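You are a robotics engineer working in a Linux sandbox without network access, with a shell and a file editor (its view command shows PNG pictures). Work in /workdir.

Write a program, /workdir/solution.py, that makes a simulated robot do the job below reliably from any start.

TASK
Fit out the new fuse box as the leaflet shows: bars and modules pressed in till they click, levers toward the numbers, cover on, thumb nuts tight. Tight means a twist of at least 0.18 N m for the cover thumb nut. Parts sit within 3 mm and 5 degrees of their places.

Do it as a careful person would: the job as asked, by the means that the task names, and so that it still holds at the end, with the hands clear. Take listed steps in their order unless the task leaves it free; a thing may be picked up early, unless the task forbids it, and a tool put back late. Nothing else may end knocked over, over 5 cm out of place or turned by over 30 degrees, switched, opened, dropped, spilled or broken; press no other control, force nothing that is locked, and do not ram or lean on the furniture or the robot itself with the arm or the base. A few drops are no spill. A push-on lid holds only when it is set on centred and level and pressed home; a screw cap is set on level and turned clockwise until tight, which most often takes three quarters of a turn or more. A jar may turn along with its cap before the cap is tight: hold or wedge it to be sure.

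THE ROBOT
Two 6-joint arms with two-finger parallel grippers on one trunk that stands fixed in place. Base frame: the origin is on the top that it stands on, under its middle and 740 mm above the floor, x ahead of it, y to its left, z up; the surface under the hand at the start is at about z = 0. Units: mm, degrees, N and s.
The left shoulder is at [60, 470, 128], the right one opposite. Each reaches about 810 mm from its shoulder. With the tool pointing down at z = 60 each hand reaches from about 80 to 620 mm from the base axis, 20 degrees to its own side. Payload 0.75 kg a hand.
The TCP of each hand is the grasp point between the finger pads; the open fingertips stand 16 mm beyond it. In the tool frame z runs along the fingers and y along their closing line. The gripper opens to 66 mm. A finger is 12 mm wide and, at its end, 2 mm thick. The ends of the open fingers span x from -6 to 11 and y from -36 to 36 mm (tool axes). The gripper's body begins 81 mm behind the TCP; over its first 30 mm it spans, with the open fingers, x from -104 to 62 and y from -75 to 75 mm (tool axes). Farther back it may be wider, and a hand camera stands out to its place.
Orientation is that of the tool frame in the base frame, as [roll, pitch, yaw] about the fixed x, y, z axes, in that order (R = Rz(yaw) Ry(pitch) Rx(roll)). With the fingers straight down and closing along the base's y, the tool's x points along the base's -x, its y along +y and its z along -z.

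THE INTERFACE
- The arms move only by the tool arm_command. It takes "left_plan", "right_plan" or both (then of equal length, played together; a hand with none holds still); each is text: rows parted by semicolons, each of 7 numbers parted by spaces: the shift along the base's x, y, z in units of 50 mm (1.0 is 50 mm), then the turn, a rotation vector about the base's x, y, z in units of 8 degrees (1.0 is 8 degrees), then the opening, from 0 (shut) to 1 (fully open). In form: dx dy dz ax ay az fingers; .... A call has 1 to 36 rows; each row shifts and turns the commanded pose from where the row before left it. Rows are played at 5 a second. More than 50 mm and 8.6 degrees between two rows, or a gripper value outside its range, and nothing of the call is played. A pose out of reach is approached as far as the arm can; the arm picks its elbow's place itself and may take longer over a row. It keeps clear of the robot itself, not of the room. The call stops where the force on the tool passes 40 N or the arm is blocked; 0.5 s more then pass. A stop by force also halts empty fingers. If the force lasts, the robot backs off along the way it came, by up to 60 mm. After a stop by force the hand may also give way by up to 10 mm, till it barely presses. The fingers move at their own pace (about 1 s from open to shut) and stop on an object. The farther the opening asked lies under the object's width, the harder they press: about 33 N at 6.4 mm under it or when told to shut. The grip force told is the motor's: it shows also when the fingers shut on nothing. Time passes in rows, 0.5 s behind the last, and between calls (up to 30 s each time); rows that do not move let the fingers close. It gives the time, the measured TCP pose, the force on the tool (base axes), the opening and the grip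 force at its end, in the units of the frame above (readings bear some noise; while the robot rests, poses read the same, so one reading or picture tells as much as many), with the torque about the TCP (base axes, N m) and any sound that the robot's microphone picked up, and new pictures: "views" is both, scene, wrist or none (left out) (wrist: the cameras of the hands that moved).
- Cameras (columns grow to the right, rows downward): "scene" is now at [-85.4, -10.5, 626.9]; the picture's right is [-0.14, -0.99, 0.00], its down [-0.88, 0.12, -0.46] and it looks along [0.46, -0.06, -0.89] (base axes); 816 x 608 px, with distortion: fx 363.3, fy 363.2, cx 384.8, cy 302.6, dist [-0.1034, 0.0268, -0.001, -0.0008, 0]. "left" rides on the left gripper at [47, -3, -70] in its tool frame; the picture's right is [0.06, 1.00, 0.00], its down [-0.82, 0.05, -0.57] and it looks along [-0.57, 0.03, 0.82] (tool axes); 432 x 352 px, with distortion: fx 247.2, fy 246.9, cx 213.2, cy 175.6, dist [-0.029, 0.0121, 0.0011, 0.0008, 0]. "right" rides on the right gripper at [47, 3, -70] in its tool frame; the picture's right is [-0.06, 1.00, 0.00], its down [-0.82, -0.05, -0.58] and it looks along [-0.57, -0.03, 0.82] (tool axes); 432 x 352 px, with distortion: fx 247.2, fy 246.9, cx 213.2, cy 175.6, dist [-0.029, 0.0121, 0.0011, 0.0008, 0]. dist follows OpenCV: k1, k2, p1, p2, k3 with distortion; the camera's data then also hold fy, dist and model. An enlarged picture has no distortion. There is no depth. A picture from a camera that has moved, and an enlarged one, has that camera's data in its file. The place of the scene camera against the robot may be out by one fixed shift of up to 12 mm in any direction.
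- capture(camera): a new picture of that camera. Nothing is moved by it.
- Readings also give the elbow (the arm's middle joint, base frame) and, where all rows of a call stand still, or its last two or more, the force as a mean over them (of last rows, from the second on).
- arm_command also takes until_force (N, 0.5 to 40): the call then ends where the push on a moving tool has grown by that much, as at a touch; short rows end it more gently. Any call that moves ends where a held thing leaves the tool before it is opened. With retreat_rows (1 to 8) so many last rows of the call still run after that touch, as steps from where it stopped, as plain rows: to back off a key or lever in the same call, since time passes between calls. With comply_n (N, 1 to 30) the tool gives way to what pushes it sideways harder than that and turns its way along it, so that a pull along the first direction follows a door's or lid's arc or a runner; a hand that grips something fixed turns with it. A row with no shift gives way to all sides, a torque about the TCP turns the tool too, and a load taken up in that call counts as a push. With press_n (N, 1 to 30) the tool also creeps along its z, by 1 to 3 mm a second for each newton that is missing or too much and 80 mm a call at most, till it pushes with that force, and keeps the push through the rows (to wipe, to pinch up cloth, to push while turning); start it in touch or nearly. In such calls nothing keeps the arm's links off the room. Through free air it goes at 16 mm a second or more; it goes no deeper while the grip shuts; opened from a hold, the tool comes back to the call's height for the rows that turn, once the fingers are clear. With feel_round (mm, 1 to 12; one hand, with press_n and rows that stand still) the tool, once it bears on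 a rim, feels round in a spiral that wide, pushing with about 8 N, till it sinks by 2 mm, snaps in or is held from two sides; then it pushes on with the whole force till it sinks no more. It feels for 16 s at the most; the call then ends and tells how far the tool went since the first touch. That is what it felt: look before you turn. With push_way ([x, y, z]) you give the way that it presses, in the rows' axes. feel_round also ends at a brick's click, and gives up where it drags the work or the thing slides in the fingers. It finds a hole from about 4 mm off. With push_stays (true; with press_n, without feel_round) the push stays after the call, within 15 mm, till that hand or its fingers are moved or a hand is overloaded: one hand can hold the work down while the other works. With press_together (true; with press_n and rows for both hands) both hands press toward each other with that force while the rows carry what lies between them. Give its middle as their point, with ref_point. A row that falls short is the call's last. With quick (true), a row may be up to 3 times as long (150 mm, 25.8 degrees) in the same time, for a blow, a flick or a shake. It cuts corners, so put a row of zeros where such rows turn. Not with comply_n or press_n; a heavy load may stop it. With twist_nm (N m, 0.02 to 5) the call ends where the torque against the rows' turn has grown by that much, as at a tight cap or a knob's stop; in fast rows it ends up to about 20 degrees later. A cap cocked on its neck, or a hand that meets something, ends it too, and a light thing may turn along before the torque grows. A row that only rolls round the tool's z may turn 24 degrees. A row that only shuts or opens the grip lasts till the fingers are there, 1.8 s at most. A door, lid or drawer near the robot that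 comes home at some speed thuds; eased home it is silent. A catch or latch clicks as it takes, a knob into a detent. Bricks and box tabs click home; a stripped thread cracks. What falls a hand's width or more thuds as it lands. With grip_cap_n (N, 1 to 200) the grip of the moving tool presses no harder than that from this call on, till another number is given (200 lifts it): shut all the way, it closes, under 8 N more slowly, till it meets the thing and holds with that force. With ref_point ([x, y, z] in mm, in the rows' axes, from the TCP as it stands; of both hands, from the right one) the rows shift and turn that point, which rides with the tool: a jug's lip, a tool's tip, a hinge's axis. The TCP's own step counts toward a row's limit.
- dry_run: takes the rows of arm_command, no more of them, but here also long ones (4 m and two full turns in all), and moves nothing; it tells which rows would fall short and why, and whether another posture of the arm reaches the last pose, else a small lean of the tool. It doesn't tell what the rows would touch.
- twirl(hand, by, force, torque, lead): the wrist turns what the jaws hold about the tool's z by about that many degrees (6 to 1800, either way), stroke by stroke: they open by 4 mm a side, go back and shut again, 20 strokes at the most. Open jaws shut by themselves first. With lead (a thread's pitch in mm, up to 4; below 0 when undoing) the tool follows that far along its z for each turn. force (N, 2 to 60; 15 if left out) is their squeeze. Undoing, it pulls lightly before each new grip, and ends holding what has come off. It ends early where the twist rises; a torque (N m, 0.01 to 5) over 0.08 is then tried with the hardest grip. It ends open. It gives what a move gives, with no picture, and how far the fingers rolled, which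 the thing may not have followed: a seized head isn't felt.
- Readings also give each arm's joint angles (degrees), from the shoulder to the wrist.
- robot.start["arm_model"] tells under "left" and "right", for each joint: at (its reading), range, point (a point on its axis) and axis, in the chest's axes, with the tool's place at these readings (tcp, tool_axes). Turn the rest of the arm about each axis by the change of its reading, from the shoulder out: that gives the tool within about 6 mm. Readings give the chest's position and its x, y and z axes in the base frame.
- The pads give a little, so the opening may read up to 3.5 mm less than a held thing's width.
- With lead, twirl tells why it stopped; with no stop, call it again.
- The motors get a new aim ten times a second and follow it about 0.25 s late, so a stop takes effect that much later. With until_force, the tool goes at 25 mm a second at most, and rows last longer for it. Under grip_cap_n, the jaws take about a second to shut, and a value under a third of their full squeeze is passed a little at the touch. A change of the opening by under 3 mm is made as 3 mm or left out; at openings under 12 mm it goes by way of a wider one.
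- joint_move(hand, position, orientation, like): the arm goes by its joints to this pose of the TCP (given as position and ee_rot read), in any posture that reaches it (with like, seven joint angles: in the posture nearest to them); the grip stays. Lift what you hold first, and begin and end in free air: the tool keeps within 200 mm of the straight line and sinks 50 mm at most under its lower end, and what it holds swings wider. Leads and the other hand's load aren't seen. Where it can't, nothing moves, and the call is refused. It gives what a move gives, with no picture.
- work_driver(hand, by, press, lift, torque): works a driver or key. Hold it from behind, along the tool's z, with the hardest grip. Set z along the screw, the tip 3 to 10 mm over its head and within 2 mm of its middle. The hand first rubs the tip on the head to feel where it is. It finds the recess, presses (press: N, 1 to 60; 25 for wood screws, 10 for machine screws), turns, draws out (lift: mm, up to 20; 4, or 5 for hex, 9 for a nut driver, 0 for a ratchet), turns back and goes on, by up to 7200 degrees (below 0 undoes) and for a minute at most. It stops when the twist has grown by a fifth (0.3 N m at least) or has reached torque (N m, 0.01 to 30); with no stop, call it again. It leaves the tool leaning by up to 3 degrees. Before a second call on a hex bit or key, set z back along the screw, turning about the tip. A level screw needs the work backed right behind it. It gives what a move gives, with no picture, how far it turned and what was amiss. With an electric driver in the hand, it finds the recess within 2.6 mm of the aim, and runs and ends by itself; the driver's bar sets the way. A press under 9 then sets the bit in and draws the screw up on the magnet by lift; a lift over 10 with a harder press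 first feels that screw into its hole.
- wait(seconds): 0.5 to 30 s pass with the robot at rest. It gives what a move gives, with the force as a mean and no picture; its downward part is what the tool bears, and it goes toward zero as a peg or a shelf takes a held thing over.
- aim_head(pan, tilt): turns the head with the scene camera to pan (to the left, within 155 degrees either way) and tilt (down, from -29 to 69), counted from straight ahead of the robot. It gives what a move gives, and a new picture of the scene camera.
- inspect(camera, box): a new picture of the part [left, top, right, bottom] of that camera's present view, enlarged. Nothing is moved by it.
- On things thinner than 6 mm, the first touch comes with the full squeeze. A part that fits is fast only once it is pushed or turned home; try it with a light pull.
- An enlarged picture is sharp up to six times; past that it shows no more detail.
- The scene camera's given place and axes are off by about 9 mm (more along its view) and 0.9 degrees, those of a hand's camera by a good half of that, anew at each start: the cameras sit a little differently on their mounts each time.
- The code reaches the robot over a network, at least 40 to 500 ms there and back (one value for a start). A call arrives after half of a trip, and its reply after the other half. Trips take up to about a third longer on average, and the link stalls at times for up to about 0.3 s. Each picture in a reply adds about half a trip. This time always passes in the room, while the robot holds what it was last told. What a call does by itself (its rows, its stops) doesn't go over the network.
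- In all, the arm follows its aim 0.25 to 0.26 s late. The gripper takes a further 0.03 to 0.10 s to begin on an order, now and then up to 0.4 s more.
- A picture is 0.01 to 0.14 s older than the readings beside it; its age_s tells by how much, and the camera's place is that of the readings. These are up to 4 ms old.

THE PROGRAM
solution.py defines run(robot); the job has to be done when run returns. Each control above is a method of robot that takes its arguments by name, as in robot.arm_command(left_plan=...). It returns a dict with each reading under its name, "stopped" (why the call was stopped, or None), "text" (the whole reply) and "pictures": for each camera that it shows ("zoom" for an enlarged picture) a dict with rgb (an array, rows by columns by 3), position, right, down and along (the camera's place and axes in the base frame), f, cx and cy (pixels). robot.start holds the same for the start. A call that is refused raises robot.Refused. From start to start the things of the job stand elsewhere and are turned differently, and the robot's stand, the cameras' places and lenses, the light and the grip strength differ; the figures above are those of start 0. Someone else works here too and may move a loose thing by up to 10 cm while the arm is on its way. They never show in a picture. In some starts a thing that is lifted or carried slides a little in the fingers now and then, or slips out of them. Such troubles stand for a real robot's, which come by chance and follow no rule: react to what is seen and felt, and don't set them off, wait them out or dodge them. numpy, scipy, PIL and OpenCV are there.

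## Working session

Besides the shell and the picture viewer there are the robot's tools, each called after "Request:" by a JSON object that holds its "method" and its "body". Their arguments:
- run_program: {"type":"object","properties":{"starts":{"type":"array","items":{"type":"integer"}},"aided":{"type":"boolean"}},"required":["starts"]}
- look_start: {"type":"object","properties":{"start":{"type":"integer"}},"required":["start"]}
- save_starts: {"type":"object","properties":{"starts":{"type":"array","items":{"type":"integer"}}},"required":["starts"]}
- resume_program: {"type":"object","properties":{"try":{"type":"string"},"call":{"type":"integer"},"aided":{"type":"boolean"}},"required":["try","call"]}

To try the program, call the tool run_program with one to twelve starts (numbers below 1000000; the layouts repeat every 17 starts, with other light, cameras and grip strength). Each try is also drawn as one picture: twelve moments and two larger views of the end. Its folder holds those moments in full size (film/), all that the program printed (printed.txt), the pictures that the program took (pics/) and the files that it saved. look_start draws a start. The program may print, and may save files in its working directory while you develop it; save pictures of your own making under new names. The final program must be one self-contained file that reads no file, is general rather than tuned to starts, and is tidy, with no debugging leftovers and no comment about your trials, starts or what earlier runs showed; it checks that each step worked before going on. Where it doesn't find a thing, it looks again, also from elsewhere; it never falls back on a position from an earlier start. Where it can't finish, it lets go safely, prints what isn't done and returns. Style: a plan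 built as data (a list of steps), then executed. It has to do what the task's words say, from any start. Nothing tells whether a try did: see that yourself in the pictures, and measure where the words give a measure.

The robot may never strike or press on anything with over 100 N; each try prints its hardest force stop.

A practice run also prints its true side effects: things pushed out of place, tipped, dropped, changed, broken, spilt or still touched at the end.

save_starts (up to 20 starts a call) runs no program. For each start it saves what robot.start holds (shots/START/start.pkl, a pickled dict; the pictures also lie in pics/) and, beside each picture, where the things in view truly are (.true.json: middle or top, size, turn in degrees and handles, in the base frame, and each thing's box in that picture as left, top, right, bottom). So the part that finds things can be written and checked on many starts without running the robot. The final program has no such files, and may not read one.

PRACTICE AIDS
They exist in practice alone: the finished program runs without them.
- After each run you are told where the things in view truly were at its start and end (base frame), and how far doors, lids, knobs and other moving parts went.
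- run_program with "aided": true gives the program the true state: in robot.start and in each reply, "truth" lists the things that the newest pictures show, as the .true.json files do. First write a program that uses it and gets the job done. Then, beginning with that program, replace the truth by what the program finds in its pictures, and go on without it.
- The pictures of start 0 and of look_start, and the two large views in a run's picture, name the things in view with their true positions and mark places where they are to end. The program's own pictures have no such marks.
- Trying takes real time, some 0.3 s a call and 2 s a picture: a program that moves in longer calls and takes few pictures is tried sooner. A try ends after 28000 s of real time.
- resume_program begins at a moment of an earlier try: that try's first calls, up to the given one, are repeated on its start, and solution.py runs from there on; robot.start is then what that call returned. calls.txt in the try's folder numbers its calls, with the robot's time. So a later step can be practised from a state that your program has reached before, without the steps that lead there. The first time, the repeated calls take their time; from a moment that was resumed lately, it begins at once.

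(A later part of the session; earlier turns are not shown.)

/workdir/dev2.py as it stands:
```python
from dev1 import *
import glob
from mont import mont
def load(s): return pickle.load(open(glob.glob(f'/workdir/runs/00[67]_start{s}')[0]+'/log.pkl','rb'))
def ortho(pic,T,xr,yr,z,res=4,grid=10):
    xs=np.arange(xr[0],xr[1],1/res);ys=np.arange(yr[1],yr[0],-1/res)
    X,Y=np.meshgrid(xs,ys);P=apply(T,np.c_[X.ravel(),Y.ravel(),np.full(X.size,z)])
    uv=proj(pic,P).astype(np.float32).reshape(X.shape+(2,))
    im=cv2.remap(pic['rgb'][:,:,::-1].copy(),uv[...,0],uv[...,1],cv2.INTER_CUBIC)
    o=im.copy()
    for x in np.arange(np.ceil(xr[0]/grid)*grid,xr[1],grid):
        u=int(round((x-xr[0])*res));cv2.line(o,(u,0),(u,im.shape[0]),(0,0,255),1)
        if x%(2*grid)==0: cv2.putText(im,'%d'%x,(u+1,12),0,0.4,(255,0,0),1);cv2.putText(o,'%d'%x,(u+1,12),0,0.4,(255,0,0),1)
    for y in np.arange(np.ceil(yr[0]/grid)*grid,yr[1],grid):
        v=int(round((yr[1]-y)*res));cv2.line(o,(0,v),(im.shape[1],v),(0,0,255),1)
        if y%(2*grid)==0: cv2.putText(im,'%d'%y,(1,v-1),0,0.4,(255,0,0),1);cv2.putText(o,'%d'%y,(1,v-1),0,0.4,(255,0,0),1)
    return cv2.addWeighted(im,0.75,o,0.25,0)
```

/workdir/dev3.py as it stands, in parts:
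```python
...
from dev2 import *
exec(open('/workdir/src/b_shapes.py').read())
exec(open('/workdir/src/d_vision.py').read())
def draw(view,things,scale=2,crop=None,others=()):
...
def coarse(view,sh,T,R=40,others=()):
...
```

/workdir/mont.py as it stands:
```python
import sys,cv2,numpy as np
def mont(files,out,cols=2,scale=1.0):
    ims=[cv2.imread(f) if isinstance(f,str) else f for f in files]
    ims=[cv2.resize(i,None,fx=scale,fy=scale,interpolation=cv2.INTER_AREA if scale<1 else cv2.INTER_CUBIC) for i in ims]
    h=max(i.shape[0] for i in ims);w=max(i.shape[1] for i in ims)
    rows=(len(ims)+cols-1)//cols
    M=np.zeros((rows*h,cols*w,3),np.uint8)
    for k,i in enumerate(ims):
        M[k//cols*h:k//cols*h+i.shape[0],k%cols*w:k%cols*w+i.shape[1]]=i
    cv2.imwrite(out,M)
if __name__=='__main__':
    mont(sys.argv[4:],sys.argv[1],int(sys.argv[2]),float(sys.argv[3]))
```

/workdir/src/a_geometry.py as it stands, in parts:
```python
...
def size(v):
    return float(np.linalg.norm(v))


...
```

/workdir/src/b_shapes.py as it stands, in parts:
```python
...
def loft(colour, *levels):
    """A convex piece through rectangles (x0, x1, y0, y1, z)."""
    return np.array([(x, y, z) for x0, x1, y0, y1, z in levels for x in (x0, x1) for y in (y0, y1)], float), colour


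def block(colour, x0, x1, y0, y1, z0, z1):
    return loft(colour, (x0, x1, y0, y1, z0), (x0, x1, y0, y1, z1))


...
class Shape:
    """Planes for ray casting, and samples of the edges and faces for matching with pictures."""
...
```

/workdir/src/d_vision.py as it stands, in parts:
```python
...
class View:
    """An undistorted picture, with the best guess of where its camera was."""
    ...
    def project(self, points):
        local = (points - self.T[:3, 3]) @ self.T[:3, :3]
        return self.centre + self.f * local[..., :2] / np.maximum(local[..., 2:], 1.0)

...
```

View /workdir/view/a.png

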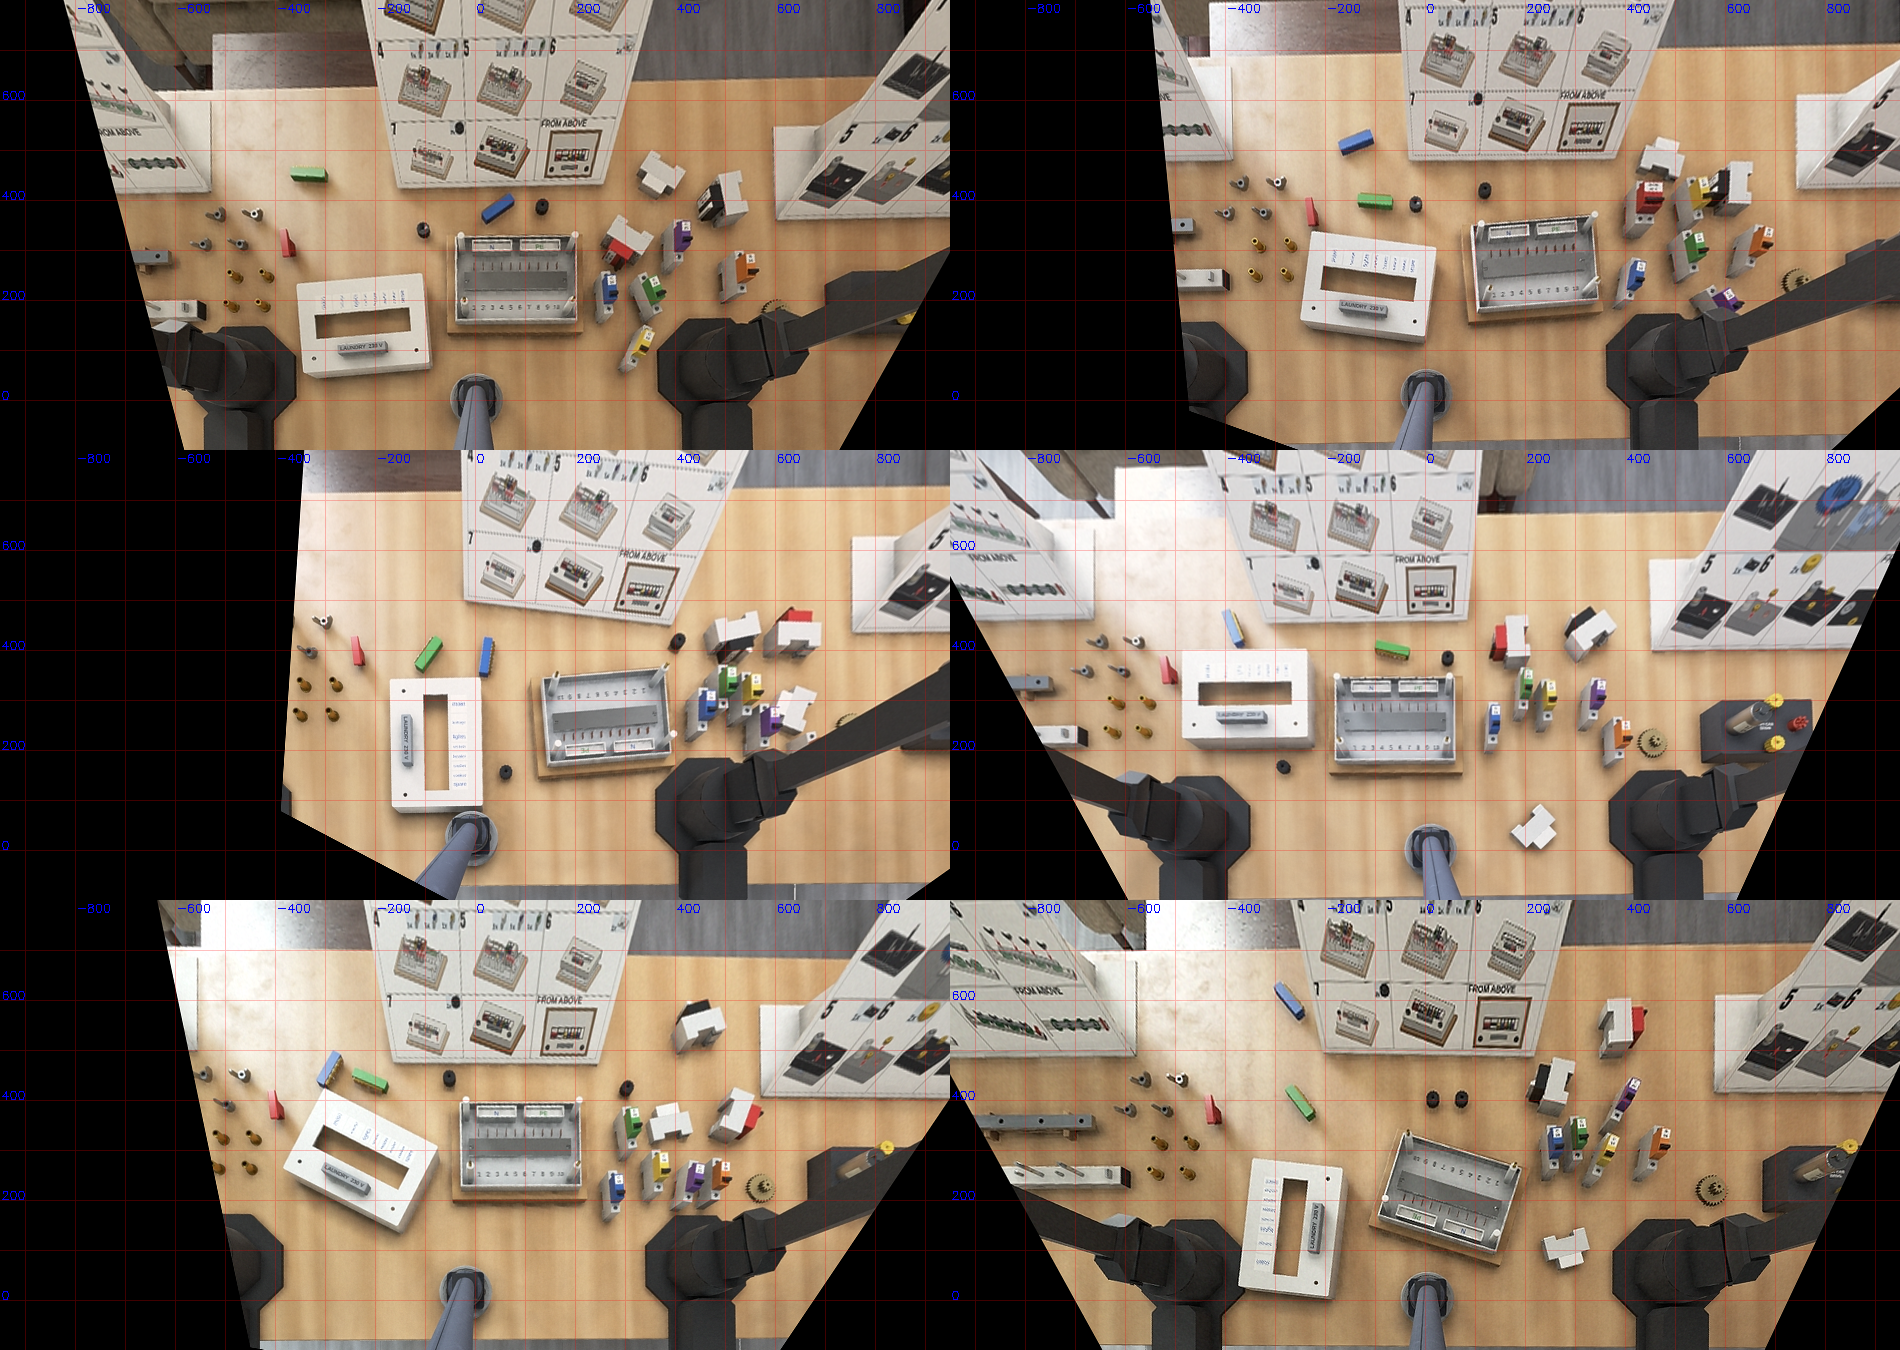

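View /workdir/view/b.png

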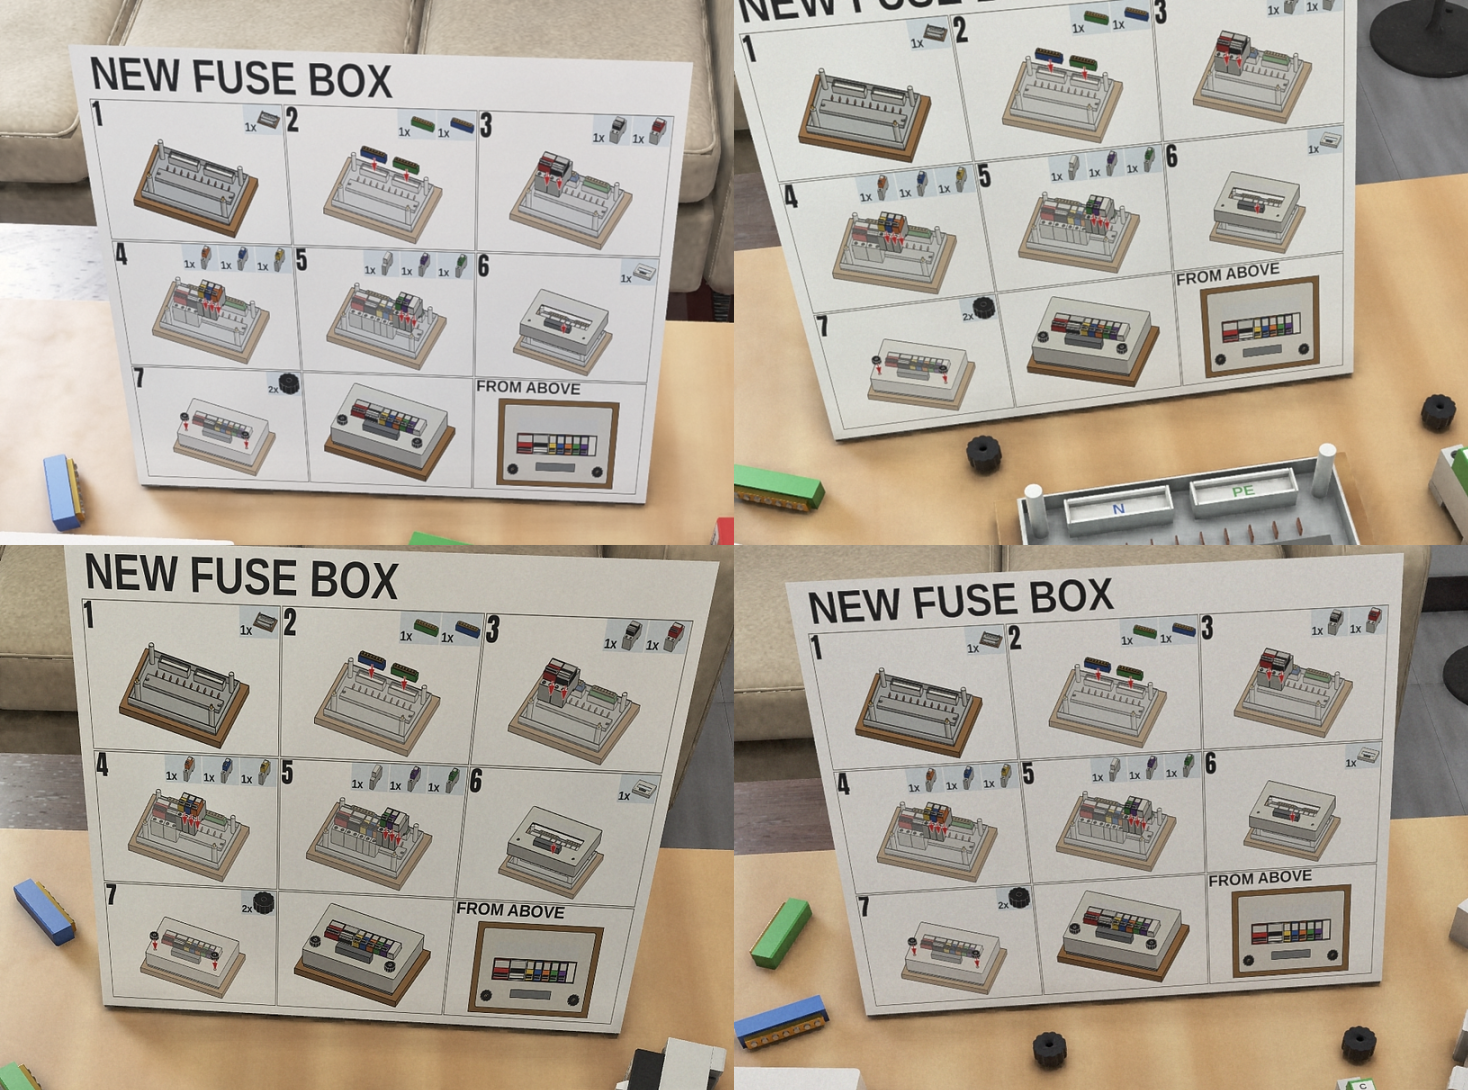

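```bash
cd /workdir; cat > t17.py <<'EOF'
from dev3 import *
L=pickle.load(open('runs/005_start4/log.pkl','rb'))
print(type(L),len(L)); 
for e in (L if isinstance(L,list) else L.items()): print([type(x).__name__ if not isinstance(x,dict) else list(x)[:4] for x in e] if isinstance(e,tuple) else list(e))
EOF
python3 t17.py
```

```text
<class 'list'> 12
['str', ['stopped', 'text', 'time_s', 'left_position'], ['position', 'right', 'down', 'along'], ['position', 'right', 'down', 'along']]
['str', ['stopped', 'text', 'time_s', 'left_position'], ['position', 'right', 'down', 'along'], ['position', 'right', 'down', 'along']]
['str', ['stopped', 'text', 'time_s', 'left_position'], ['position', 'right', 'down', 'along'], ['position', 'right', 'down', 'along']]
['str', ['stopped', 'text', 'time_s', 'left_position'], ['position', 'right', 'down', 'along'], ['position', 'right', 'down', 'along']]
['str', ['stopped', 'text', 'time_s', 'left_position'], ['position', 'right', 'down', 'along'], ['position', 'right', 'down', 'along']]
['str', ['stopped', 'text', 'time_s', 'left_position'], ['position', 'right', 'down', 'along'], ['position', 'right', 'down', 'along']]
['str', ['stopped', 'text', 'time_s', 'left_position'], ['position', 'right', 'down', 'along'], ['position', 'right', 'down', 'along']]
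['str', ['stopped', 'text', 'time_s', 'left_position'], ['position', 'right', 'down', 'along'], ['position', 'right', 'down', 'along']]
['str', ['stopped', 'text', 'time_s', 'left_position'], ['position', 'right', 'down', 'along'], ['position', 'right', 'down', 'along']]
['str', ['stopped', 'text', 'time_s', 'left_position'], ['position', 'right', 'down', 'along'], ['position', 'right', 'down', 'along']]
['str', ['stopped', 'text', 'time_s', 'left_position'], ['position', 'right', 'down', 'along'], ['position', 'right', 'down', 'along']]
['str', ['stopped', 'text', 'time_s', 'left_position'], ['position', 'right', 'down', 'along'], ['position', 'right', 'down', 'along']]
```

```bash
cd /workdir; cat > t17.py <<'EOF'
from dev3 import *
L=pickle.load(open('runs/005_start4/log.pkl','rb'))
def grip(w):
    p=[loft('dark',(-1.6,8.4,*sorted((s*w/2,s*(w/2+1.5))),16),(-21,20,*sorted((s*(w/2+5),s*(w/2+27))),-42),(-21,20,*sorted((s*(w/2+5),s*(w/2+30))),-81)) for s in(-1,1)]
    return p+[block('dark',-30,25,-75,75,-111,-81),block('dark',-104,-30,-24,24,-125,-90),block('dark',25,62,-15,15,-95,-65),block('dark',-30,25,-25,25,-200,-111)]
ims=[]
for tag,r,a,b in L:
    h='right' if 'r' in tag[:5] else 'left'
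    print(tag,a['f'],b['f'])
    v=View(a if a['f']>b['f'] and a['rgb'].shape[1]>500 else b if b['rgb'].shape[1]>500 else a);h=min(HANDS,key=lambda h:size(v.project(rd(r,h)[:3,3])-[408,303]))
    S=Shape(grip(r[h+'_gripper_width']),3);T,sc=coarse(v,S,rd(r,h),40)
    v.rgb=(255*(v.rgb/255.)**0.6).astype(np.uint8)
    ims.append(draw(v,[(S,T)],0.78))
mont(ims[:9],'view/a.png',3)
EOF
python3 t17.py | tr '\n' ';'
```

```text
d0 1442.8 240.5;d1 1443.6 240.5;d2 1443.6 240.5;d3 1442.0 240.5;d4 1442.8 240.5;d5 1442.8 240.5;h0 1053.7 240.5;h1 1048.6 240.5;h2 1053.7 240.5;h3 1052.8 240.5;h4 1048.6 240.5;h5 1083.2 240.5;
```

View /workdir/view/a.png

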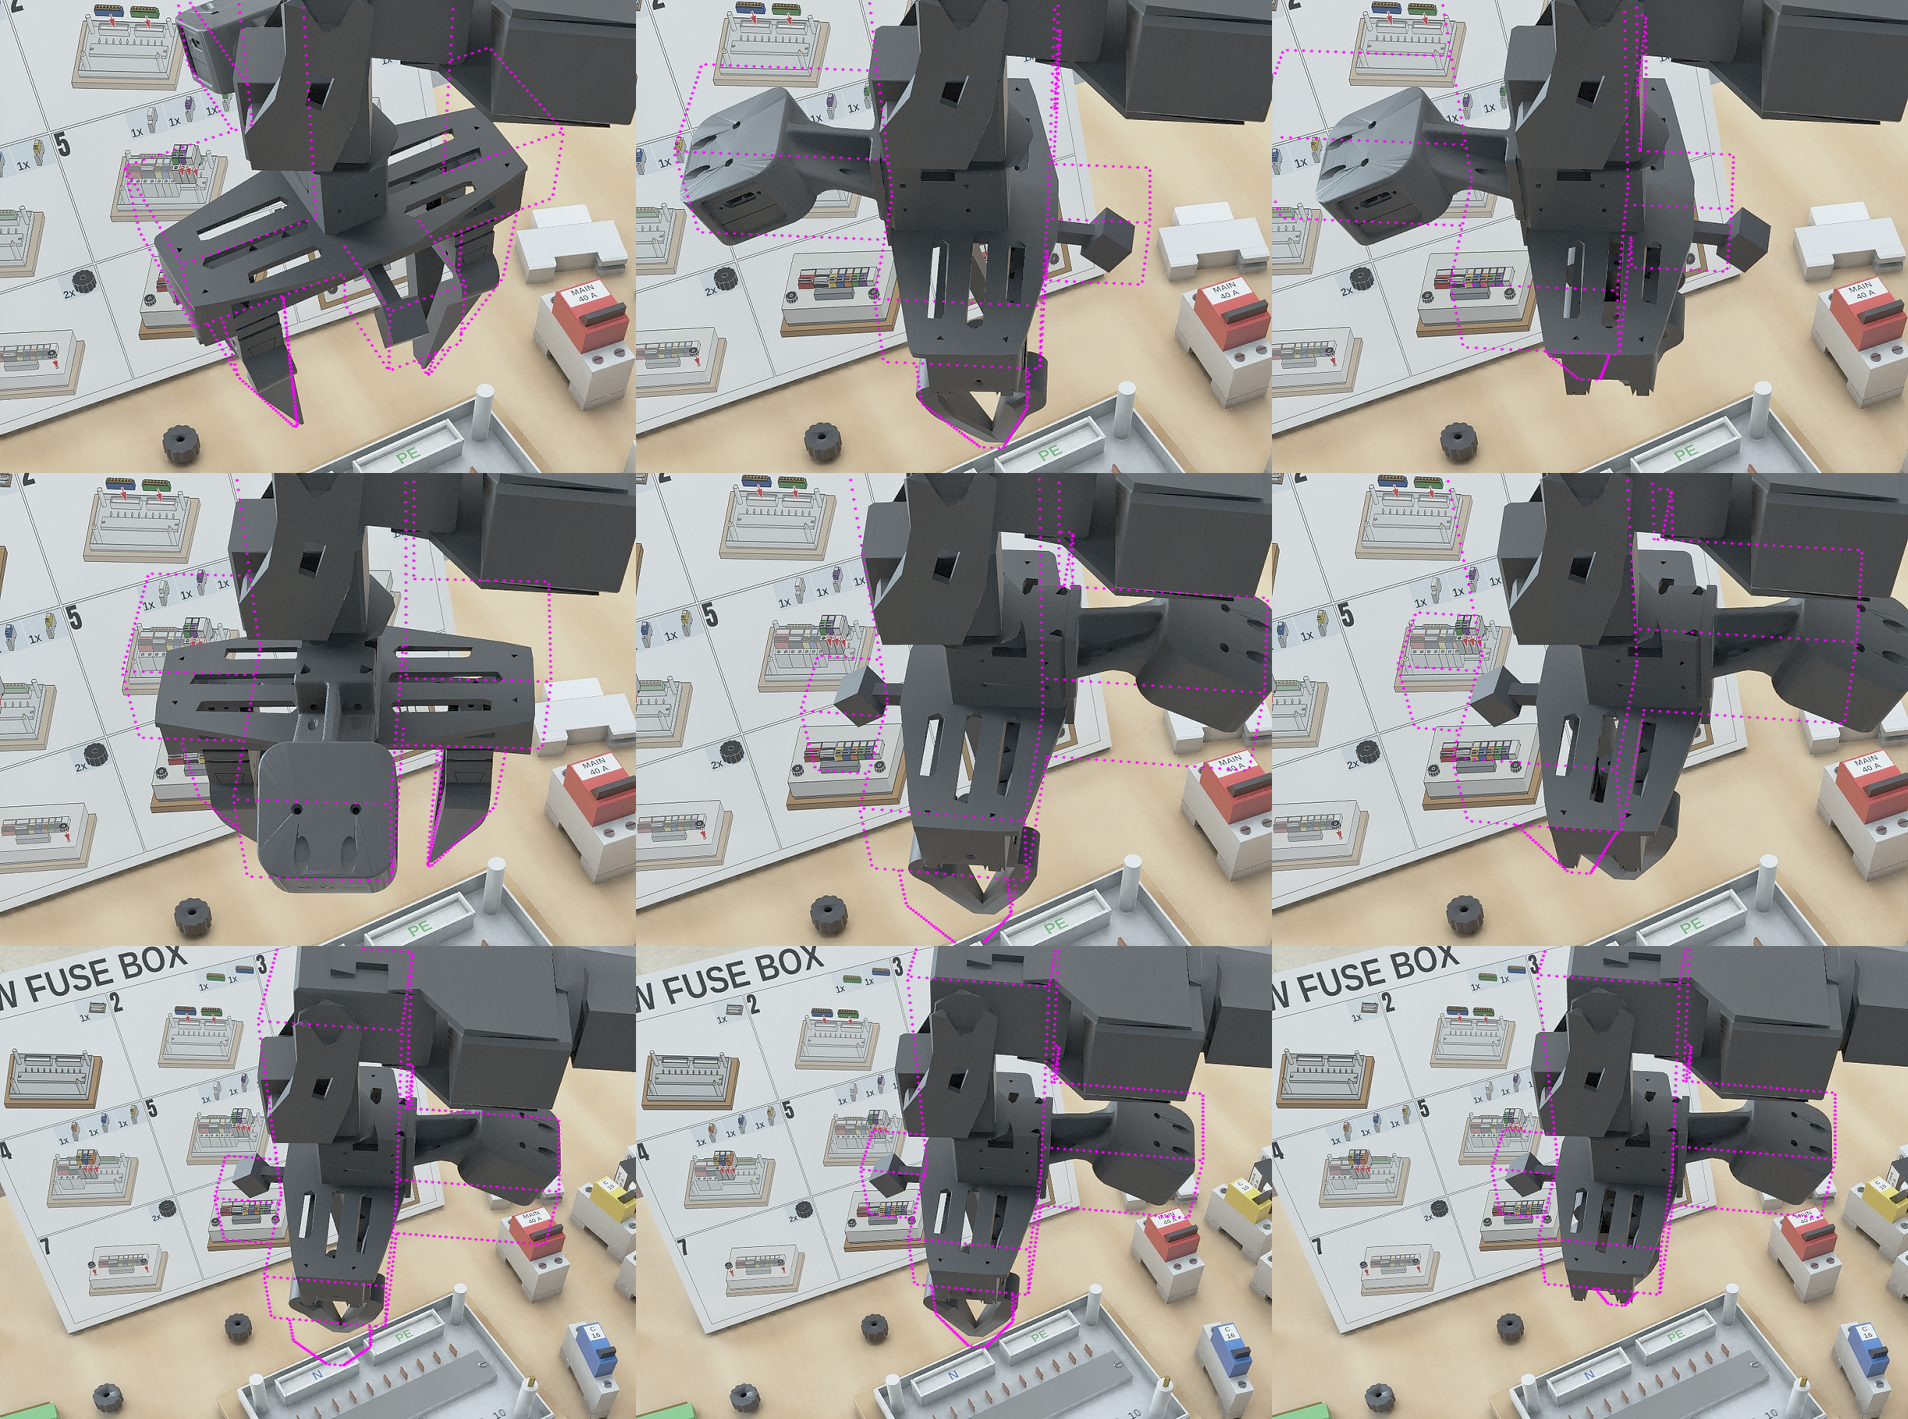

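```bash
cd /workdir; mkdir -p old; cp -r src old/src0; sed -i 's#/workdir/src/#/workdir/old/src0/#' dev1.py dev3.py; mv t[0-9]*.py old/; cat > src/a_geometry.py <<'EOF'
"""Fits out the fuse box: terminal bars, modules, cover and thumb nuts.

The job is a list of steps (PLAN). For each step the part is found by matching its shape with the pictures, brought
to its seat by as few grips as its pose and the arms' reach allow, lined up under the hand's camera and fastened.
Lengths are in millimetres and angles in degrees.
"""
import itertools
from dataclasses import dataclass, field
from functools import cached_property, lru_cache

import cv2
import numpy as np
from scipy.optimize import least_squares
from scipy.spatial import ConvexHull
from scipy.spatial.transform import Rotation

RANDOM = np.random.default_rng(0)


class Trouble(Exception):
    """Something did not go as planned."""


# ---------------------------------------------------------------------------
# Poses: 4 x 4 matrices, or stacks of them
# ---------------------------------------------------------------------------

def pose(position=(0, 0, 0), rotation=None):
    T = np.zeros(np.shape(position)[:-1] + (4, 4)) + np.eye(4)
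    T[..., :3, 3] = position
    if rotation is not None:
        T[..., :3, :3] = rotation
    return T


def shift(x=0.0, y=0.0, z=0.0):
    return pose(np.stack(np.broadcast_arrays(x, y, z), -1))


def turn(axis, degrees):
    """A turn about axis 0, 1 or 2."""
    angle, i, j = np.radians(degrees), (axis + 1) % 3, (axis + 2) % 3
    T = np.zeros(np.shape(angle) + (4, 4)) + np.eye(4)
    T[..., i, i] = T[..., j, j] = np.cos(angle)
    T[..., j, i], T[..., i, j] = np.sin(angle), -np.sin(angle)
    return T


def inverse(T):
    return np.linalg.inv(T)


def apply(T, points):
    """The points in the outer frame; for a stack of poses, one set of points each."""
    origin = T[..., None, :3, 3] if T.ndim > 2 else T[:3, 3]
    return np.asarray(points, float) @ np.swapaxes(T[..., :3, :3], -1, -2) + origin


def from_vector(v):
    """The pose with shift v[:3] and rotation vector v[3:]."""
    v = np.asarray(v, float)
    return pose(v[..., :3], Rotation.from_rotvec(v[..., 3:], degrees=True).as_matrix())


def difference(A, B):
    """The shift and the turn, in the outer axes, that take pose B to pose A."""
    between = Rotation.from_matrix(A[..., :3, :3] @ np.swapaxes(B[..., :3, :3], -1, -2))
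    return np.concatenate([A[..., :3, 3] - B[..., :3, 3], between.as_rotvec(degrees=True)], -1)


def moved(T, v):
    """Pose T after a shift and a turn about its own origin, both in the outer axes."""
    step = from_vector(v)
    return pose(T[..., :3, 3] + step[..., :3, 3], step[..., :3, :3] @ T[..., :3, :3])


def raised(T, height):
    return shift(z=height) @ T


def size(v):
    return np.linalg.norm(v, axis=-1)


def unit(v):
    return v / (size(v)[..., None] + 1e-12)


def spreads(*sigmas, axes=None):
    """The information matrix for these standard errors of shift and turn, along the axes of a pose."""
    R = np.kron(np.eye(2), np.eye(3) if axes is None else axes[:3, :3])
    return R @ np.diag(1.0 / np.square(sigmas)) @ R.T


DOWN = turn(1, 180)

# ---------------------------------------------------------------------------
# Arm kinematics. Joints: waist, shoulder, elbow, forearm roll, wrist, hand roll
# ---------------------------------------------------------------------------

SHOULDERS = {"left": np.array([60.0, 470.0, 128.0]), "right": np.array([60.0, -470.0, 128.0])}
UPPER_ARM, ELBOW_OFFSET, FOREARM, HAND_LENGTH = 300.0, 60.0, 300.0, 199.7
JOINT_LOW = np.array([-150.0, -75.0, 20.0, -115.0, 18.0, -168.0])
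JOINT_HIGH = np.array([150.0, 70.0, 160.0, 115.0, 122.0, 168.0])


def joint_frames(shoulder, q):
    """Frames after each of the six joints, and the tool's."""
    q = np.moveaxis(np.asarray(q, float), -1, 0)
    steps = [pose(shoulder) @ turn(2, q[0]), turn(1, q[1]), shift(ELBOW_OFFSET, 0, UPPER_ARM) @ turn(1, q[2]),
             turn(2, q[3]), shift(z=FOREARM) @ turn(1, q[4]), turn(2, q[5]), shift(z=HAND_LENGTH)]
    return list(itertools.accumulate(steps, np.matmul))


def tool_pose(shoulder, q):
    return joint_frames(shoulder, q)[-1]


def joints_for(shoulder, T):
    """Joint angles for a tool pose, with the elbow up; not numbers where it is too far."""
    wrist = T[..., :3, 3] - HAND_LENGTH * T[..., :3, 2] - shoulder
    upper, far = np.hypot(UPPER_ARM, ELBOW_OFFSET), size(wrist)
    line = np.arctan2(size(wrist[..., :2]), wrist[..., 2])
    with np.errstate(invalid="ignore"):
        first = line - np.arccos((upper ** 2 + far ** 2 - FOREARM ** 2) / (2 * upper * far))
        second = line + np.arccos((FOREARM ** 2 + far ** 2 - upper ** 2) / (2 * FOREARM * far))
    waist, lift = np.arctan2(wrist[..., 1], wrist[..., 0]), first - np.arctan2(ELBOW_OFFSET, UPPER_ARM)
    M = turn(1, -np.degrees(second)) @ turn(2, -np.degrees(waist)) @ T
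    return np.degrees(np.stack([waist, lift, second - lift, np.arctan2(M[..., 1, 2], M[..., 0, 2]),
                                np.arccos(np.clip(M[..., 2, 2], -1, 1)), np.arctan2(M[..., 2, 1], -M[..., 2, 0])], -1))


def joint_margin(q):
    """Degrees left to the nearest limit. The wrist bends less where the gripper's back faces the forearm."""
    folded = JOINT_HIGH[4] - 0.45 * (np.abs(q[..., 5]) - 125.0) - q[..., 4]
    return np.nan_to_num(np.minimum(np.minimum(q - JOINT_LOW, JOINT_HIGH - q).min(-1), folded), nan=-1e3)


def wrist_reach(q):
    """The level distance from the shoulder to the wrist."""
    lift, forearm = np.radians(q[..., 1]), np.radians(q[..., 1] + q[..., 2])
    return UPPER_ARM * np.sin(lift) + ELBOW_OFFSET * np.cos(lift) + FOREARM * np.sin(forearm)
EOF
cat > src/b_shapes.py <<'EOF'


# ---------------------------------------------------------------------------
# Shapes: rigid things made of convex, coloured pieces
# ---------------------------------------------------------------------------

COLOURS = {"table": (215, 175, 120), "wood": (170, 125, 75), "white": (215, 215, 215), "grey": (190, 190, 188),
           "floor": (160, 162, 162), "steel": (118, 121, 121), "copper": (130, 70, 48), "brass": (150, 110, 35),
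           "dark": (45, 45, 46), "red": (200, 48, 48), "yellow": (215, 180, 40), "blue": (55, 100, 200),
           "orange": (215, 115, 40), "green": (70, 160, 70), "purple": (110, 50, 160), "slate": (135, 142, 152)}
COLOUR_NAMES = list(COLOURS)


def loft(colour, *levels):
    """A convex piece through rectangles (x0, x1, y0, y1, z)."""
    return np.array([(x, y, z) for x0, x1, y0, y1, z in levels for x in (x0, x1) for y in (y0, y1)], float), colour


def block(colour, x0, x1, y0, y1, z0, z1):
    return loft(colour, (x0, x1, y0, y1, z0), (x0, x1, y0, y1, z1))


def rod(colour, x, y, radius, z0, z1, sides=16):
    angles = np.linspace(0, 2 * np.pi, sides, endpoint=False)
    return np.array([(x + radius * np.cos(a), y + radius * np.sin(a), z) for a in angles for z in (z0, z1)]), colour


def frame(colour, x, y, outer, inner, z0, z1):
    """Four blocks round an opening; outer and inner are half lengths and half widths."""
    (a, b), (c, d) = outer, inner
    return [block(colour, x - a, x + a, y - b, y - d, z0, z1), block(colour, x - a, x + a, y + d, y + b, z0, z1),
            block(colour, x - a, x - c, y - d, y + d, z0, z1), block(colour, x + c, x + a, y - d, y + d, z0, z1)]


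class Shape:
    """Planes for ray casting, and samples of the edges and faces for matching with pictures."""

    def __init__(self, pieces, spacing=2.0):
        self.pieces, self.spacing = pieces, spacing
        self.vertices = np.vstack([vertices for vertices, _ in pieces])
        self.low, self.high = self.vertices.min(0), self.vertices.max(0)
        self.middle, self.span = (self.low + self.high) / 2, size(self.high - self.low)
        self.hulls = [ConvexHull(vertices) for vertices, _ in pieces]
        planes = [np.unique(hull.equations.round(4) + 0.0, axis=0) for hull in self.hulls]
        self.planes = np.vstack(planes).astype(np.float32)
        self.first_plane = np.cumsum([0] + [len(p) for p in planes[:-1]])
        self.plane_piece = np.repeat(np.arange(len(planes)), [len(p) for p in planes])
        self.colours = np.array([COLOUR_NAMES.index(colour) for _, colour in pieces])

    def gaps(self, points):
        """For each point and piece, how far the point lies outside it (negative inside)."""
        heights = np.asarray(points, np.float32) @ self.planes[:, :3].T + self.planes[:, 3]
        return np.maximum.reduceat(heights, self.first_plane, axis=1)

    def piece_at(self, points):
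        gaps = self.gaps(points)
        return np.where(gaps.min(1) < 0, gaps.argmin(1), -1)

    def cast(self, origin, rays):
        """Where rays first meet the shape, in ray lengths (inf for a miss), and on which plane."""
        rays = np.asarray(rays, np.float32)
        depth, plane = np.full(len(rays), np.inf), np.zeros(len(rays), int)
        with np.errstate(divide="ignore", invalid="ignore"):
            ends = (np.array([self.low, self.high])[:, None] - origin) / rays
        near = np.flatnonzero(np.maximum(ends.min(0).max(1), 0) <= ends.max(0).min(1) + 1e-4)
        if len(near):
            rate = self.planes[:, :3] @ rays[near].T
            rate[np.abs(rate) < 1e-6] = 1e-6
            reach = -(self.planes[:, :3] @ np.float32(origin) + self.planes[:, 3])[:, None] / rate
            inward, outward = np.where(rate < 0, reach, np.float32(0)), np.where(rate > 0, reach, np.float32(np.inf))
            spans = list(zip(self.first_plane, [*self.first_plane[1:], len(self.planes)]))
            enter = np.array([inward[a:b].max(0) for a, b in spans])
            enter[enter >= np.array([outward[a:b].min(0) for a, b in spans])] = np.inf
            depth[near] = enter.min(0)
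            plane[near] = np.where(self.plane_piece[:, None] == enter.argmin(0), inward, -1).argmax(0)
        return depth, plane

    def sees(self, eye, points):
        """Which points on the shape are in sight from the eye."""
        return self.cast(eye, points - eye)[0] > 1.0 - 0.8 / size(points - eye)

    @cached_property
    def edges(self):
        """Points on the edges, their directions and the normals of the two faces that meet there."""
        rows = []
        for index, hull in enumerate(self.hulls):
            for a, b in zip(np.repeat(np.arange(len(hull.neighbors)), 3), hull.neighbors.ravel()):
                if a < b and size(hull.equations[a] - hull.equations[b]) > 1e-3:
                    start, end = hull.points[np.intersect1d(hull.simplices[a], hull.simplices[b])]
                    count = max(1, round(size(end - start) / self.spacing))
                    rows += [(index, *start + (end - start) * (k + 0.5) / count, *unit(end - start),
                              *hull.equations[a, :3], *hull.equations[b, :3]) for k in range(count)]
        piece, points, ways, first, second = np.split(np.array(rows), [1, 4, 7, 10], axis=1)
        cosine = np.sum(first * second, 1, keepdims=True)
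        over_first = self.piece_at(points + 0.3 * unit(first * cosine - second) + 0.05 * first)
        over_second = self.piece_at(points + 0.3 * unit(second * cosine - first) + 0.05 * second)
        other = np.maximum(over_first, over_second)
        seam = (other >= 0) & (self.colours[other] == self.colours[piece[:, 0].astype(int)])
        keep = ((over_first < 0) | (over_second < 0)) & ~seam
        return points[keep], ways[keep], np.stack([first, second], 1)[keep]

    def edges_seen(self, eye, index):
        """Which of these edge samples show as an outline or a crease from the eye."""
        points, normals = self.edges[0][index], self.edges[2][index]
        facing = np.einsum("nij,nj->ni", normals, eye - points)
        sharp = np.sum(normals[:, 0] * normals[:, 1], 1) < 0.9
        seen = (facing.max(1) > 0) & ((facing.min(1) <= 0) | sharp)
        seen[seen] = self.sees(eye, points[seen])
        return seen

    @cached_property
    def sketch(self):
        """A few face and edge samples, and how much each counts when seen from each of many directions."""
        heights, angles = np.linspace(-0.99, 0.99, 110), np.arange(110) * np.pi * (3 - np.sqrt(5))
        directions = np.c_[np.sqrt(1 - heights ** 2)[:, None] * np.c_[np.cos(angles), np.sin(angles)], heights]
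        eyes = self.middle + 4 * self.span * directions
        points, planes = [], []
        for eye in eyes:
            rays = RANDOM.uniform(self.low, self.high, (40, 3)) - eye
            depth, plane = self.cast(eye, rays)
            hit = np.isfinite(depth)
            points.append(eye + rays[hit] * depth[hit, None])
            planes.append(plane[hit])
        points, planes = np.vstack(points), np.concatenate(planes)
        colours = self.colours[self.plane_piece[planes]]
        share = np.bincount(colours)[colours] ** -0.4
        faces = RANDOM.choice(len(points), 150, replace=False, p=share / share.sum())
        facing = np.clip(2 * directions @ self.planes[planes[faces], :3].T, 0, 1)
        face_weights = facing * [self.sees(eye, points[faces]) for eye in eyes]
        edges = np.linspace(0, len(self.edges[0]) - 1, 200).astype(int)
        edge_weights = np.array([self.edges_seen(eye, edges) for eye in eyes], float)
        return Sketch(directions, points[faces], colours[faces], face_weights, self.edges[0][edges],
                      self.edges[1][edges], edge_weights)


@dataclass
class Sketch:
    directions: np.ndarray
    face_points: np.ndarray
    face_colours: np.ndarray
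    face_weights: np.ndarray
    edge_points: np.ndarray
    edge_ways: np.ndarray
    edge_weights: np.ndarray
EOF
cat > src/c_parts.py <<'EOF'


# ---------------------------------------------------------------------------
# The things of the job. The base's x runs along the rail toward slot 10, its y away from the numbers
# ---------------------------------------------------------------------------

SIDES = (-1, 1)
SLOT_PITCH, STUD_X, STUD_Y, HOLDER_X, HOLDER_Y = 18.0, 98.0, -60.0, 46.0, 61.6
FLOOR, RAIL_TOP, BLADE_TOP, HOLDER_FLOOR, HOLDER_TOP, POST_TOP, STUD_TOP = 23.0, 29.0, 32.8, 30.0, 41.0, 71.2, 81.0
FINGER_END = np.array([3.4, 0.0, 16.0])


def base_pieces():
    pieces = [block("wood", -135, 135, -98, 98, 0, 18), block("floor", -114.3, 114.3, -79.2, 79.2, 18, FLOOR),
              *frame("white", 0, 0, (116.9, 81.8), (114.3, 79.2), 18, 38.6),
              block("steel", -100.5, 100.5, -17, 17, FLOOR, RAIL_TOP)]
    pieces += [block("copper", x - 0.5, x + 0.5, 24, 34.8, FLOOR, BLADE_TOP) for x in (np.arange(10) - 4.5) * SLOT_PITCH]
    for side in SIDES:
        x = side * HOLDER_X
        pieces += [block("white", x - 38.2, x + 38.2, HOLDER_Y - 10.7, HOLDER_Y + 10.7, FLOOR, HOLDER_FLOOR),
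                   *frame("white", x, HOLDER_Y, (38.2, 10.7), (35.5, 8.0), HOLDER_FLOOR, HOLDER_TOP),
                   rod("white", side * 104, 60, 6, FLOOR, POST_TOP), rod("white", side * STUD_X, STUD_Y, 7, FLOOR, POST_TOP),
                   rod("brass", side * STUD_X, STUD_Y, 2.9, POST_TOP, STUD_TOP, 12)]
    return pieces


def module_pieces(slots, nose, lever=None):
    """A body on two feet, one of them slit for the blades; on top the nose with its lever and label."""
    w = slots * SLOT_PITCH / 2 - 0.4
    pieces = [block("grey", -w, w, -40.5, 40.5, 10, 44), block(nose, -w, w, -22.5, 22.5, 44, 65.6),
              loft("grey", (0.8 - w, w - 0.8, -40.5, -19.5, 0), (-w, w, -40.5, -17.9, 2.2), (-w, w, -40.5, -17.9, 10))]
    blades = (np.arange(slots) - (slots - 1) / 2) * SLOT_PITCH
    pieces += [loft("grey", (a + 0.8, b - 0.8, 19.5, 40.5, 0), (a, b, 17.9, 40.5, 2.2), (a, b, 17.9, 40.5, 10))
               for a, b in zip([-w, *blades + 1.1], [*blades - 1.1, w])]
    if lever:
        pieces += [loft(lever, (1.9 - w, w - 1.9, -18, -7.6, 65.6), (1.9 - w, w - 1.9, -18, -13, 74)),
                   block("white", 1.4 - w, w - 1.4, 3, 19.1, 65.6, 66.3)]
    return pieces


def bar_pieces(colour):
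    return [loft(colour, (-34, 34, -6, 6, 0), (-35, 35, -7, 7, 1.6), (-35, 35, -7, 7, 18)),
            block("brass", -31, 31, -4, 4, 18, 22.8), *(rod("grey", x, 0, 2.4, 22.8, 24.4, 6) for x in np.arange(-3, 4) * 8.5)]


def cover_pieces():
    return [*frame("white", 0, 0, (121, 86), (118, 83), 0, 41), *frame("white", 0, 0, (121, 86), (91, 23.5), 41, 44),
            block("slate", -45, 45, -59.7, -44, 44, 61.2),
            *(rod("dark", side * STUD_X, STUD_Y, 4, 44, 44.2, 12) for side in SIDES)]


def finger_pieces(opening, padding=0.0):
    levels = ((-1.6, 8.4, 0.0, 1.5, 16), (-14.8, 16.2, 3.6, 18.4, -22))
    if padding:
        levels = (levels[0], (-22, 24, 4.0, 28.0, -42), (-22, 24, 4.0, 30.0, -62))
    return [loft("dark", *((x0 - padding, x1 + padding, side * (opening / 2 + inner - padding),
                            side * (opening / 2 + outer + padding), z + padding) for x0, x1, inner, outer, z in levels))
            for side in SIDES]


@lru_cache(maxsize=None)
def fingers(opening):
    """The fingers as they hide things from the hand's camera."""
    return Shape(finger_pieces(opening, 1.5))


GRIPPER_BODY = Shape([block("dark", -32, 30, -77, 77, -102, -78), block("dark", -107, -32, -26, 26, -135, -88),
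                      block("dark", 30, 64, -14, 14, -94, -66), block("dark", -40, 38, -32, 32, -225, -102)], 15)


@dataclass(eq=False)
class Grip:
    """A way to hold a part: the tool's pose in the part's frame."""
    T: np.ndarray
    width: float
    opening: float
    cost: float = 0.0
    final: bool = False
    slack: float = 3.0


def grips(end, way, width, opening, **notes):
    """The two grips that bring the fingers' ends to a point, with the tool turned by `way` from straight down."""
    return [Grip(pose(end) @ way @ DOWN @ turn(2, flip) @ pose(-FINGER_END), width, opening, **notes) for flip in (0, 180)]


def module_grips(slots):
    """By the ends of the nose: from above, and slanting from either side."""
    found = []
    for lean in (0, 15, -15, 30, -30, 45, -45, 60, -60, 75, -75, 90, -90):
        sine = np.sin(np.radians(lean))
        end = (-sine * (4.0 if slots == 1 else 1.0), 0, 48.0 + 4.5 * abs(sine) + max(0.0, abs(lean) - 55) / 6)
        found += grips(end, turn(1, lean), 45, 59, cost=min(abs(lean), 45) / 15, final=abs(lean) <= 15)
    return found


def bar_grips():
    """Across the body when it stands; across body and brass when it lies; by the brass's ends to stand it up."""
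    found = []
    for lean in (0, 18, -18, 35, -35):
        low = 5.0 * abs(np.sin(np.radians(lean)))
        found += grips((0, 0, 9.0 + low), turn(1, lean), 14, 26, cost=abs(lean) / 12, final=abs(lean) < 20)
        for side in SIDES:
            found += grips((0, side * (3.5 - low), 11.5), turn(0, side * 90) @ turn(1, lean), 23, 36, cost=abs(lean) / 12)
    for side, lean in itertools.product(SIDES, (38, 46, 54, 62)):
        sine, cosine = np.sin(np.radians(lean)), np.cos(np.radians(lean))
        found += grips((0, side * (2.0 - 5.0 * cosine + 2.5), 18.6 + 5.0 * sine), turn(0, side * lean) @ turn(2, 90), 62, 66, slack=0.8)
    return found


def nut_grips():
    return [grip for yaw in range(0, 180, 30) for lean in (0, 20, -20, 35, -35)
            for grip in grips(apply(turn(2, yaw), (0, 0, 5.0 + abs(lean) / 15)), turn(2, yaw) @ turn(1, lean), 26, 40,
                              cost=abs(lean) / 10, final=lean == 0)]


def cover_grips():
    return [grip for lean in (0, 15, -15, 30, -30)
            for grip in grips((0, -52, 46.0 + abs(lean) / 12), turn(1, lean), 16, 30, cost=abs(lean) / 10, final=True)]


@dataclass(eq=False)
class Kind:
    """A shape, the colour that gives it away, the ways it can rest and be held, and the turns that change nothing."""
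    shape: Shape
    colour: str
    sides: tuple = (np.eye(4),)
    grips: list = field(default_factory=list)
    symmetries: tuple = (0,)

    @cached_property
    def rests(self):
        """Its poses on the table, with its middle over the origin."""
        turned = [apply(side, self.shape.vertices) for side in self.sides]
        return np.array([pose(-np.r_[(v.min(0) + v.max(0))[:2] / 2, v[:, 2].min()]) @ side
                         for v, side in zip(turned, self.sides)])


def module(slots, nose, lever=None):
    sides = (np.eye(4), turn(1, -90), turn(1, 90))
    return Kind(Shape(module_pieces(slots, nose, lever), 1.5), nose, sides, module_grips(slots))


def bar(colour):
    return Kind(Shape(bar_pieces(colour), 1.2), colour, (np.eye(4), turn(0, 90)), bar_grips(), (0, 180))


BASE = Kind(Shape(base_pieces(), 2.5), "steel")
LEAFLET = Kind(Shape([loft("white", (-96.5, 96.5, -210, 210, 0), (-1.5, 1.5, -210, 210, 265))], 6), "white")
COVER = Kind(Shape(cover_pieces(), 2.5), "slate", grips=cover_grips())
NUT = Kind(Shape([rod("dark", 0, 0, 12.7, 5.8, 17, 24), rod("dark", 0, 0, 7, 0, 5.8)], 1.2), "dark", grips=nut_grips(),
           symmetries=tuple(range(0, 360, 30)))


@dataclass(eq=False)
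class Step:
    """One part of the leaflet: its seat on the base, and how it is fastened there."""
    name: str
    kind: Kind
    seat: np.ndarray
    fastening: str


def slot(first, last=None):
    return shift(((first + (last or first)) / 2 - 5.5) * SLOT_PITCH, 0, FLOOR)


PLAN = [
    Step("neutral bar", bar("blue"), shift(-HOLDER_X, HOLDER_Y, HOLDER_FLOOR), "click"),
    Step("earth bar", bar("green"), shift(HOLDER_X, HOLDER_Y, HOLDER_FLOOR), "click"),
    Step("main switch", module(2, "red", "dark"), slot(1, 2), "click"),
    Step("earth leakage switch", module(2, "dark", "white"), slot(3, 4), "click"),
    Step("yellow breaker", module(1, "yellow", "dark"), slot(5), "click"),
    Step("blue breaker", module(1, "blue", "dark"), slot(6), "click"),
    Step("orange breaker", module(1, "orange", "dark"), slot(7), "click"),
    Step("green breaker", module(1, "green", "dark"), slot(8), "click"),
    Step("purple breaker", module(1, "purple", "dark"), slot(9), "click"),
    Step("blank module", module(1, "white"), slot(10), "click"),
    Step("cover", COVER, shift(0, 0, POST_TOP - 41), "rest"),
    Step("first thumb nut", NUT, shift(-STUD_X, STUD_Y, POST_TOP + 3), "screw"),
    Step("second thumb nut", NUT, shift(STUD_X, STUD_Y, POST_TOP + 3), "screw"),
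]
EOF
cat > src/d_vision.py <<'EOF'


# ---------------------------------------------------------------------------
# Pictures
# ---------------------------------------------------------------------------

def camera_pose(picture):
    axes = np.column_stack([picture["right"], picture["down"], picture["along"]])
    return pose(picture["position"], Rotation.from_matrix(axes).as_matrix())


def tone_of(rgb):
    """Colours on a scale on which a change of light is only a shift."""
    return np.log(np.asarray(rgb, np.float32) + 40.0)


PALETTE = np.array(list(COLOURS.values()), float)


def sample(image, pixels):
    """Interpolated values of an image at an (n, m, 2) array of pixels; zero outside it."""
    return cv2.remap(image, pixels.astype(np.float32), None, cv2.INTER_LINEAR)


class View:
    """An undistorted picture, with the best guess of where its camera was.

    `things` are always pairs of a shape and its pose."""

    def __init__(self, picture, T=None, cast=None):
        self.rgb = np.ascontiguousarray(picture["rgb"])
        self.height, self.width = self.rgb.shape[:2]
        self.f, self.centre = picture["f"], np.array([picture["cx"], picture["cy"]])
        self.T = camera_pose(picture) if T is None else T
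        self.tone = cv2.GaussianBlur(tone_of(self.rgb), (0, 0), 0.8)
        self.known_cast, self.maps = cast, {}

    @property
    def eye(self):
        return self.T[:3, 3]

    def project(self, points):
        local = (points - self.eye) @ self.T[:3, :3]
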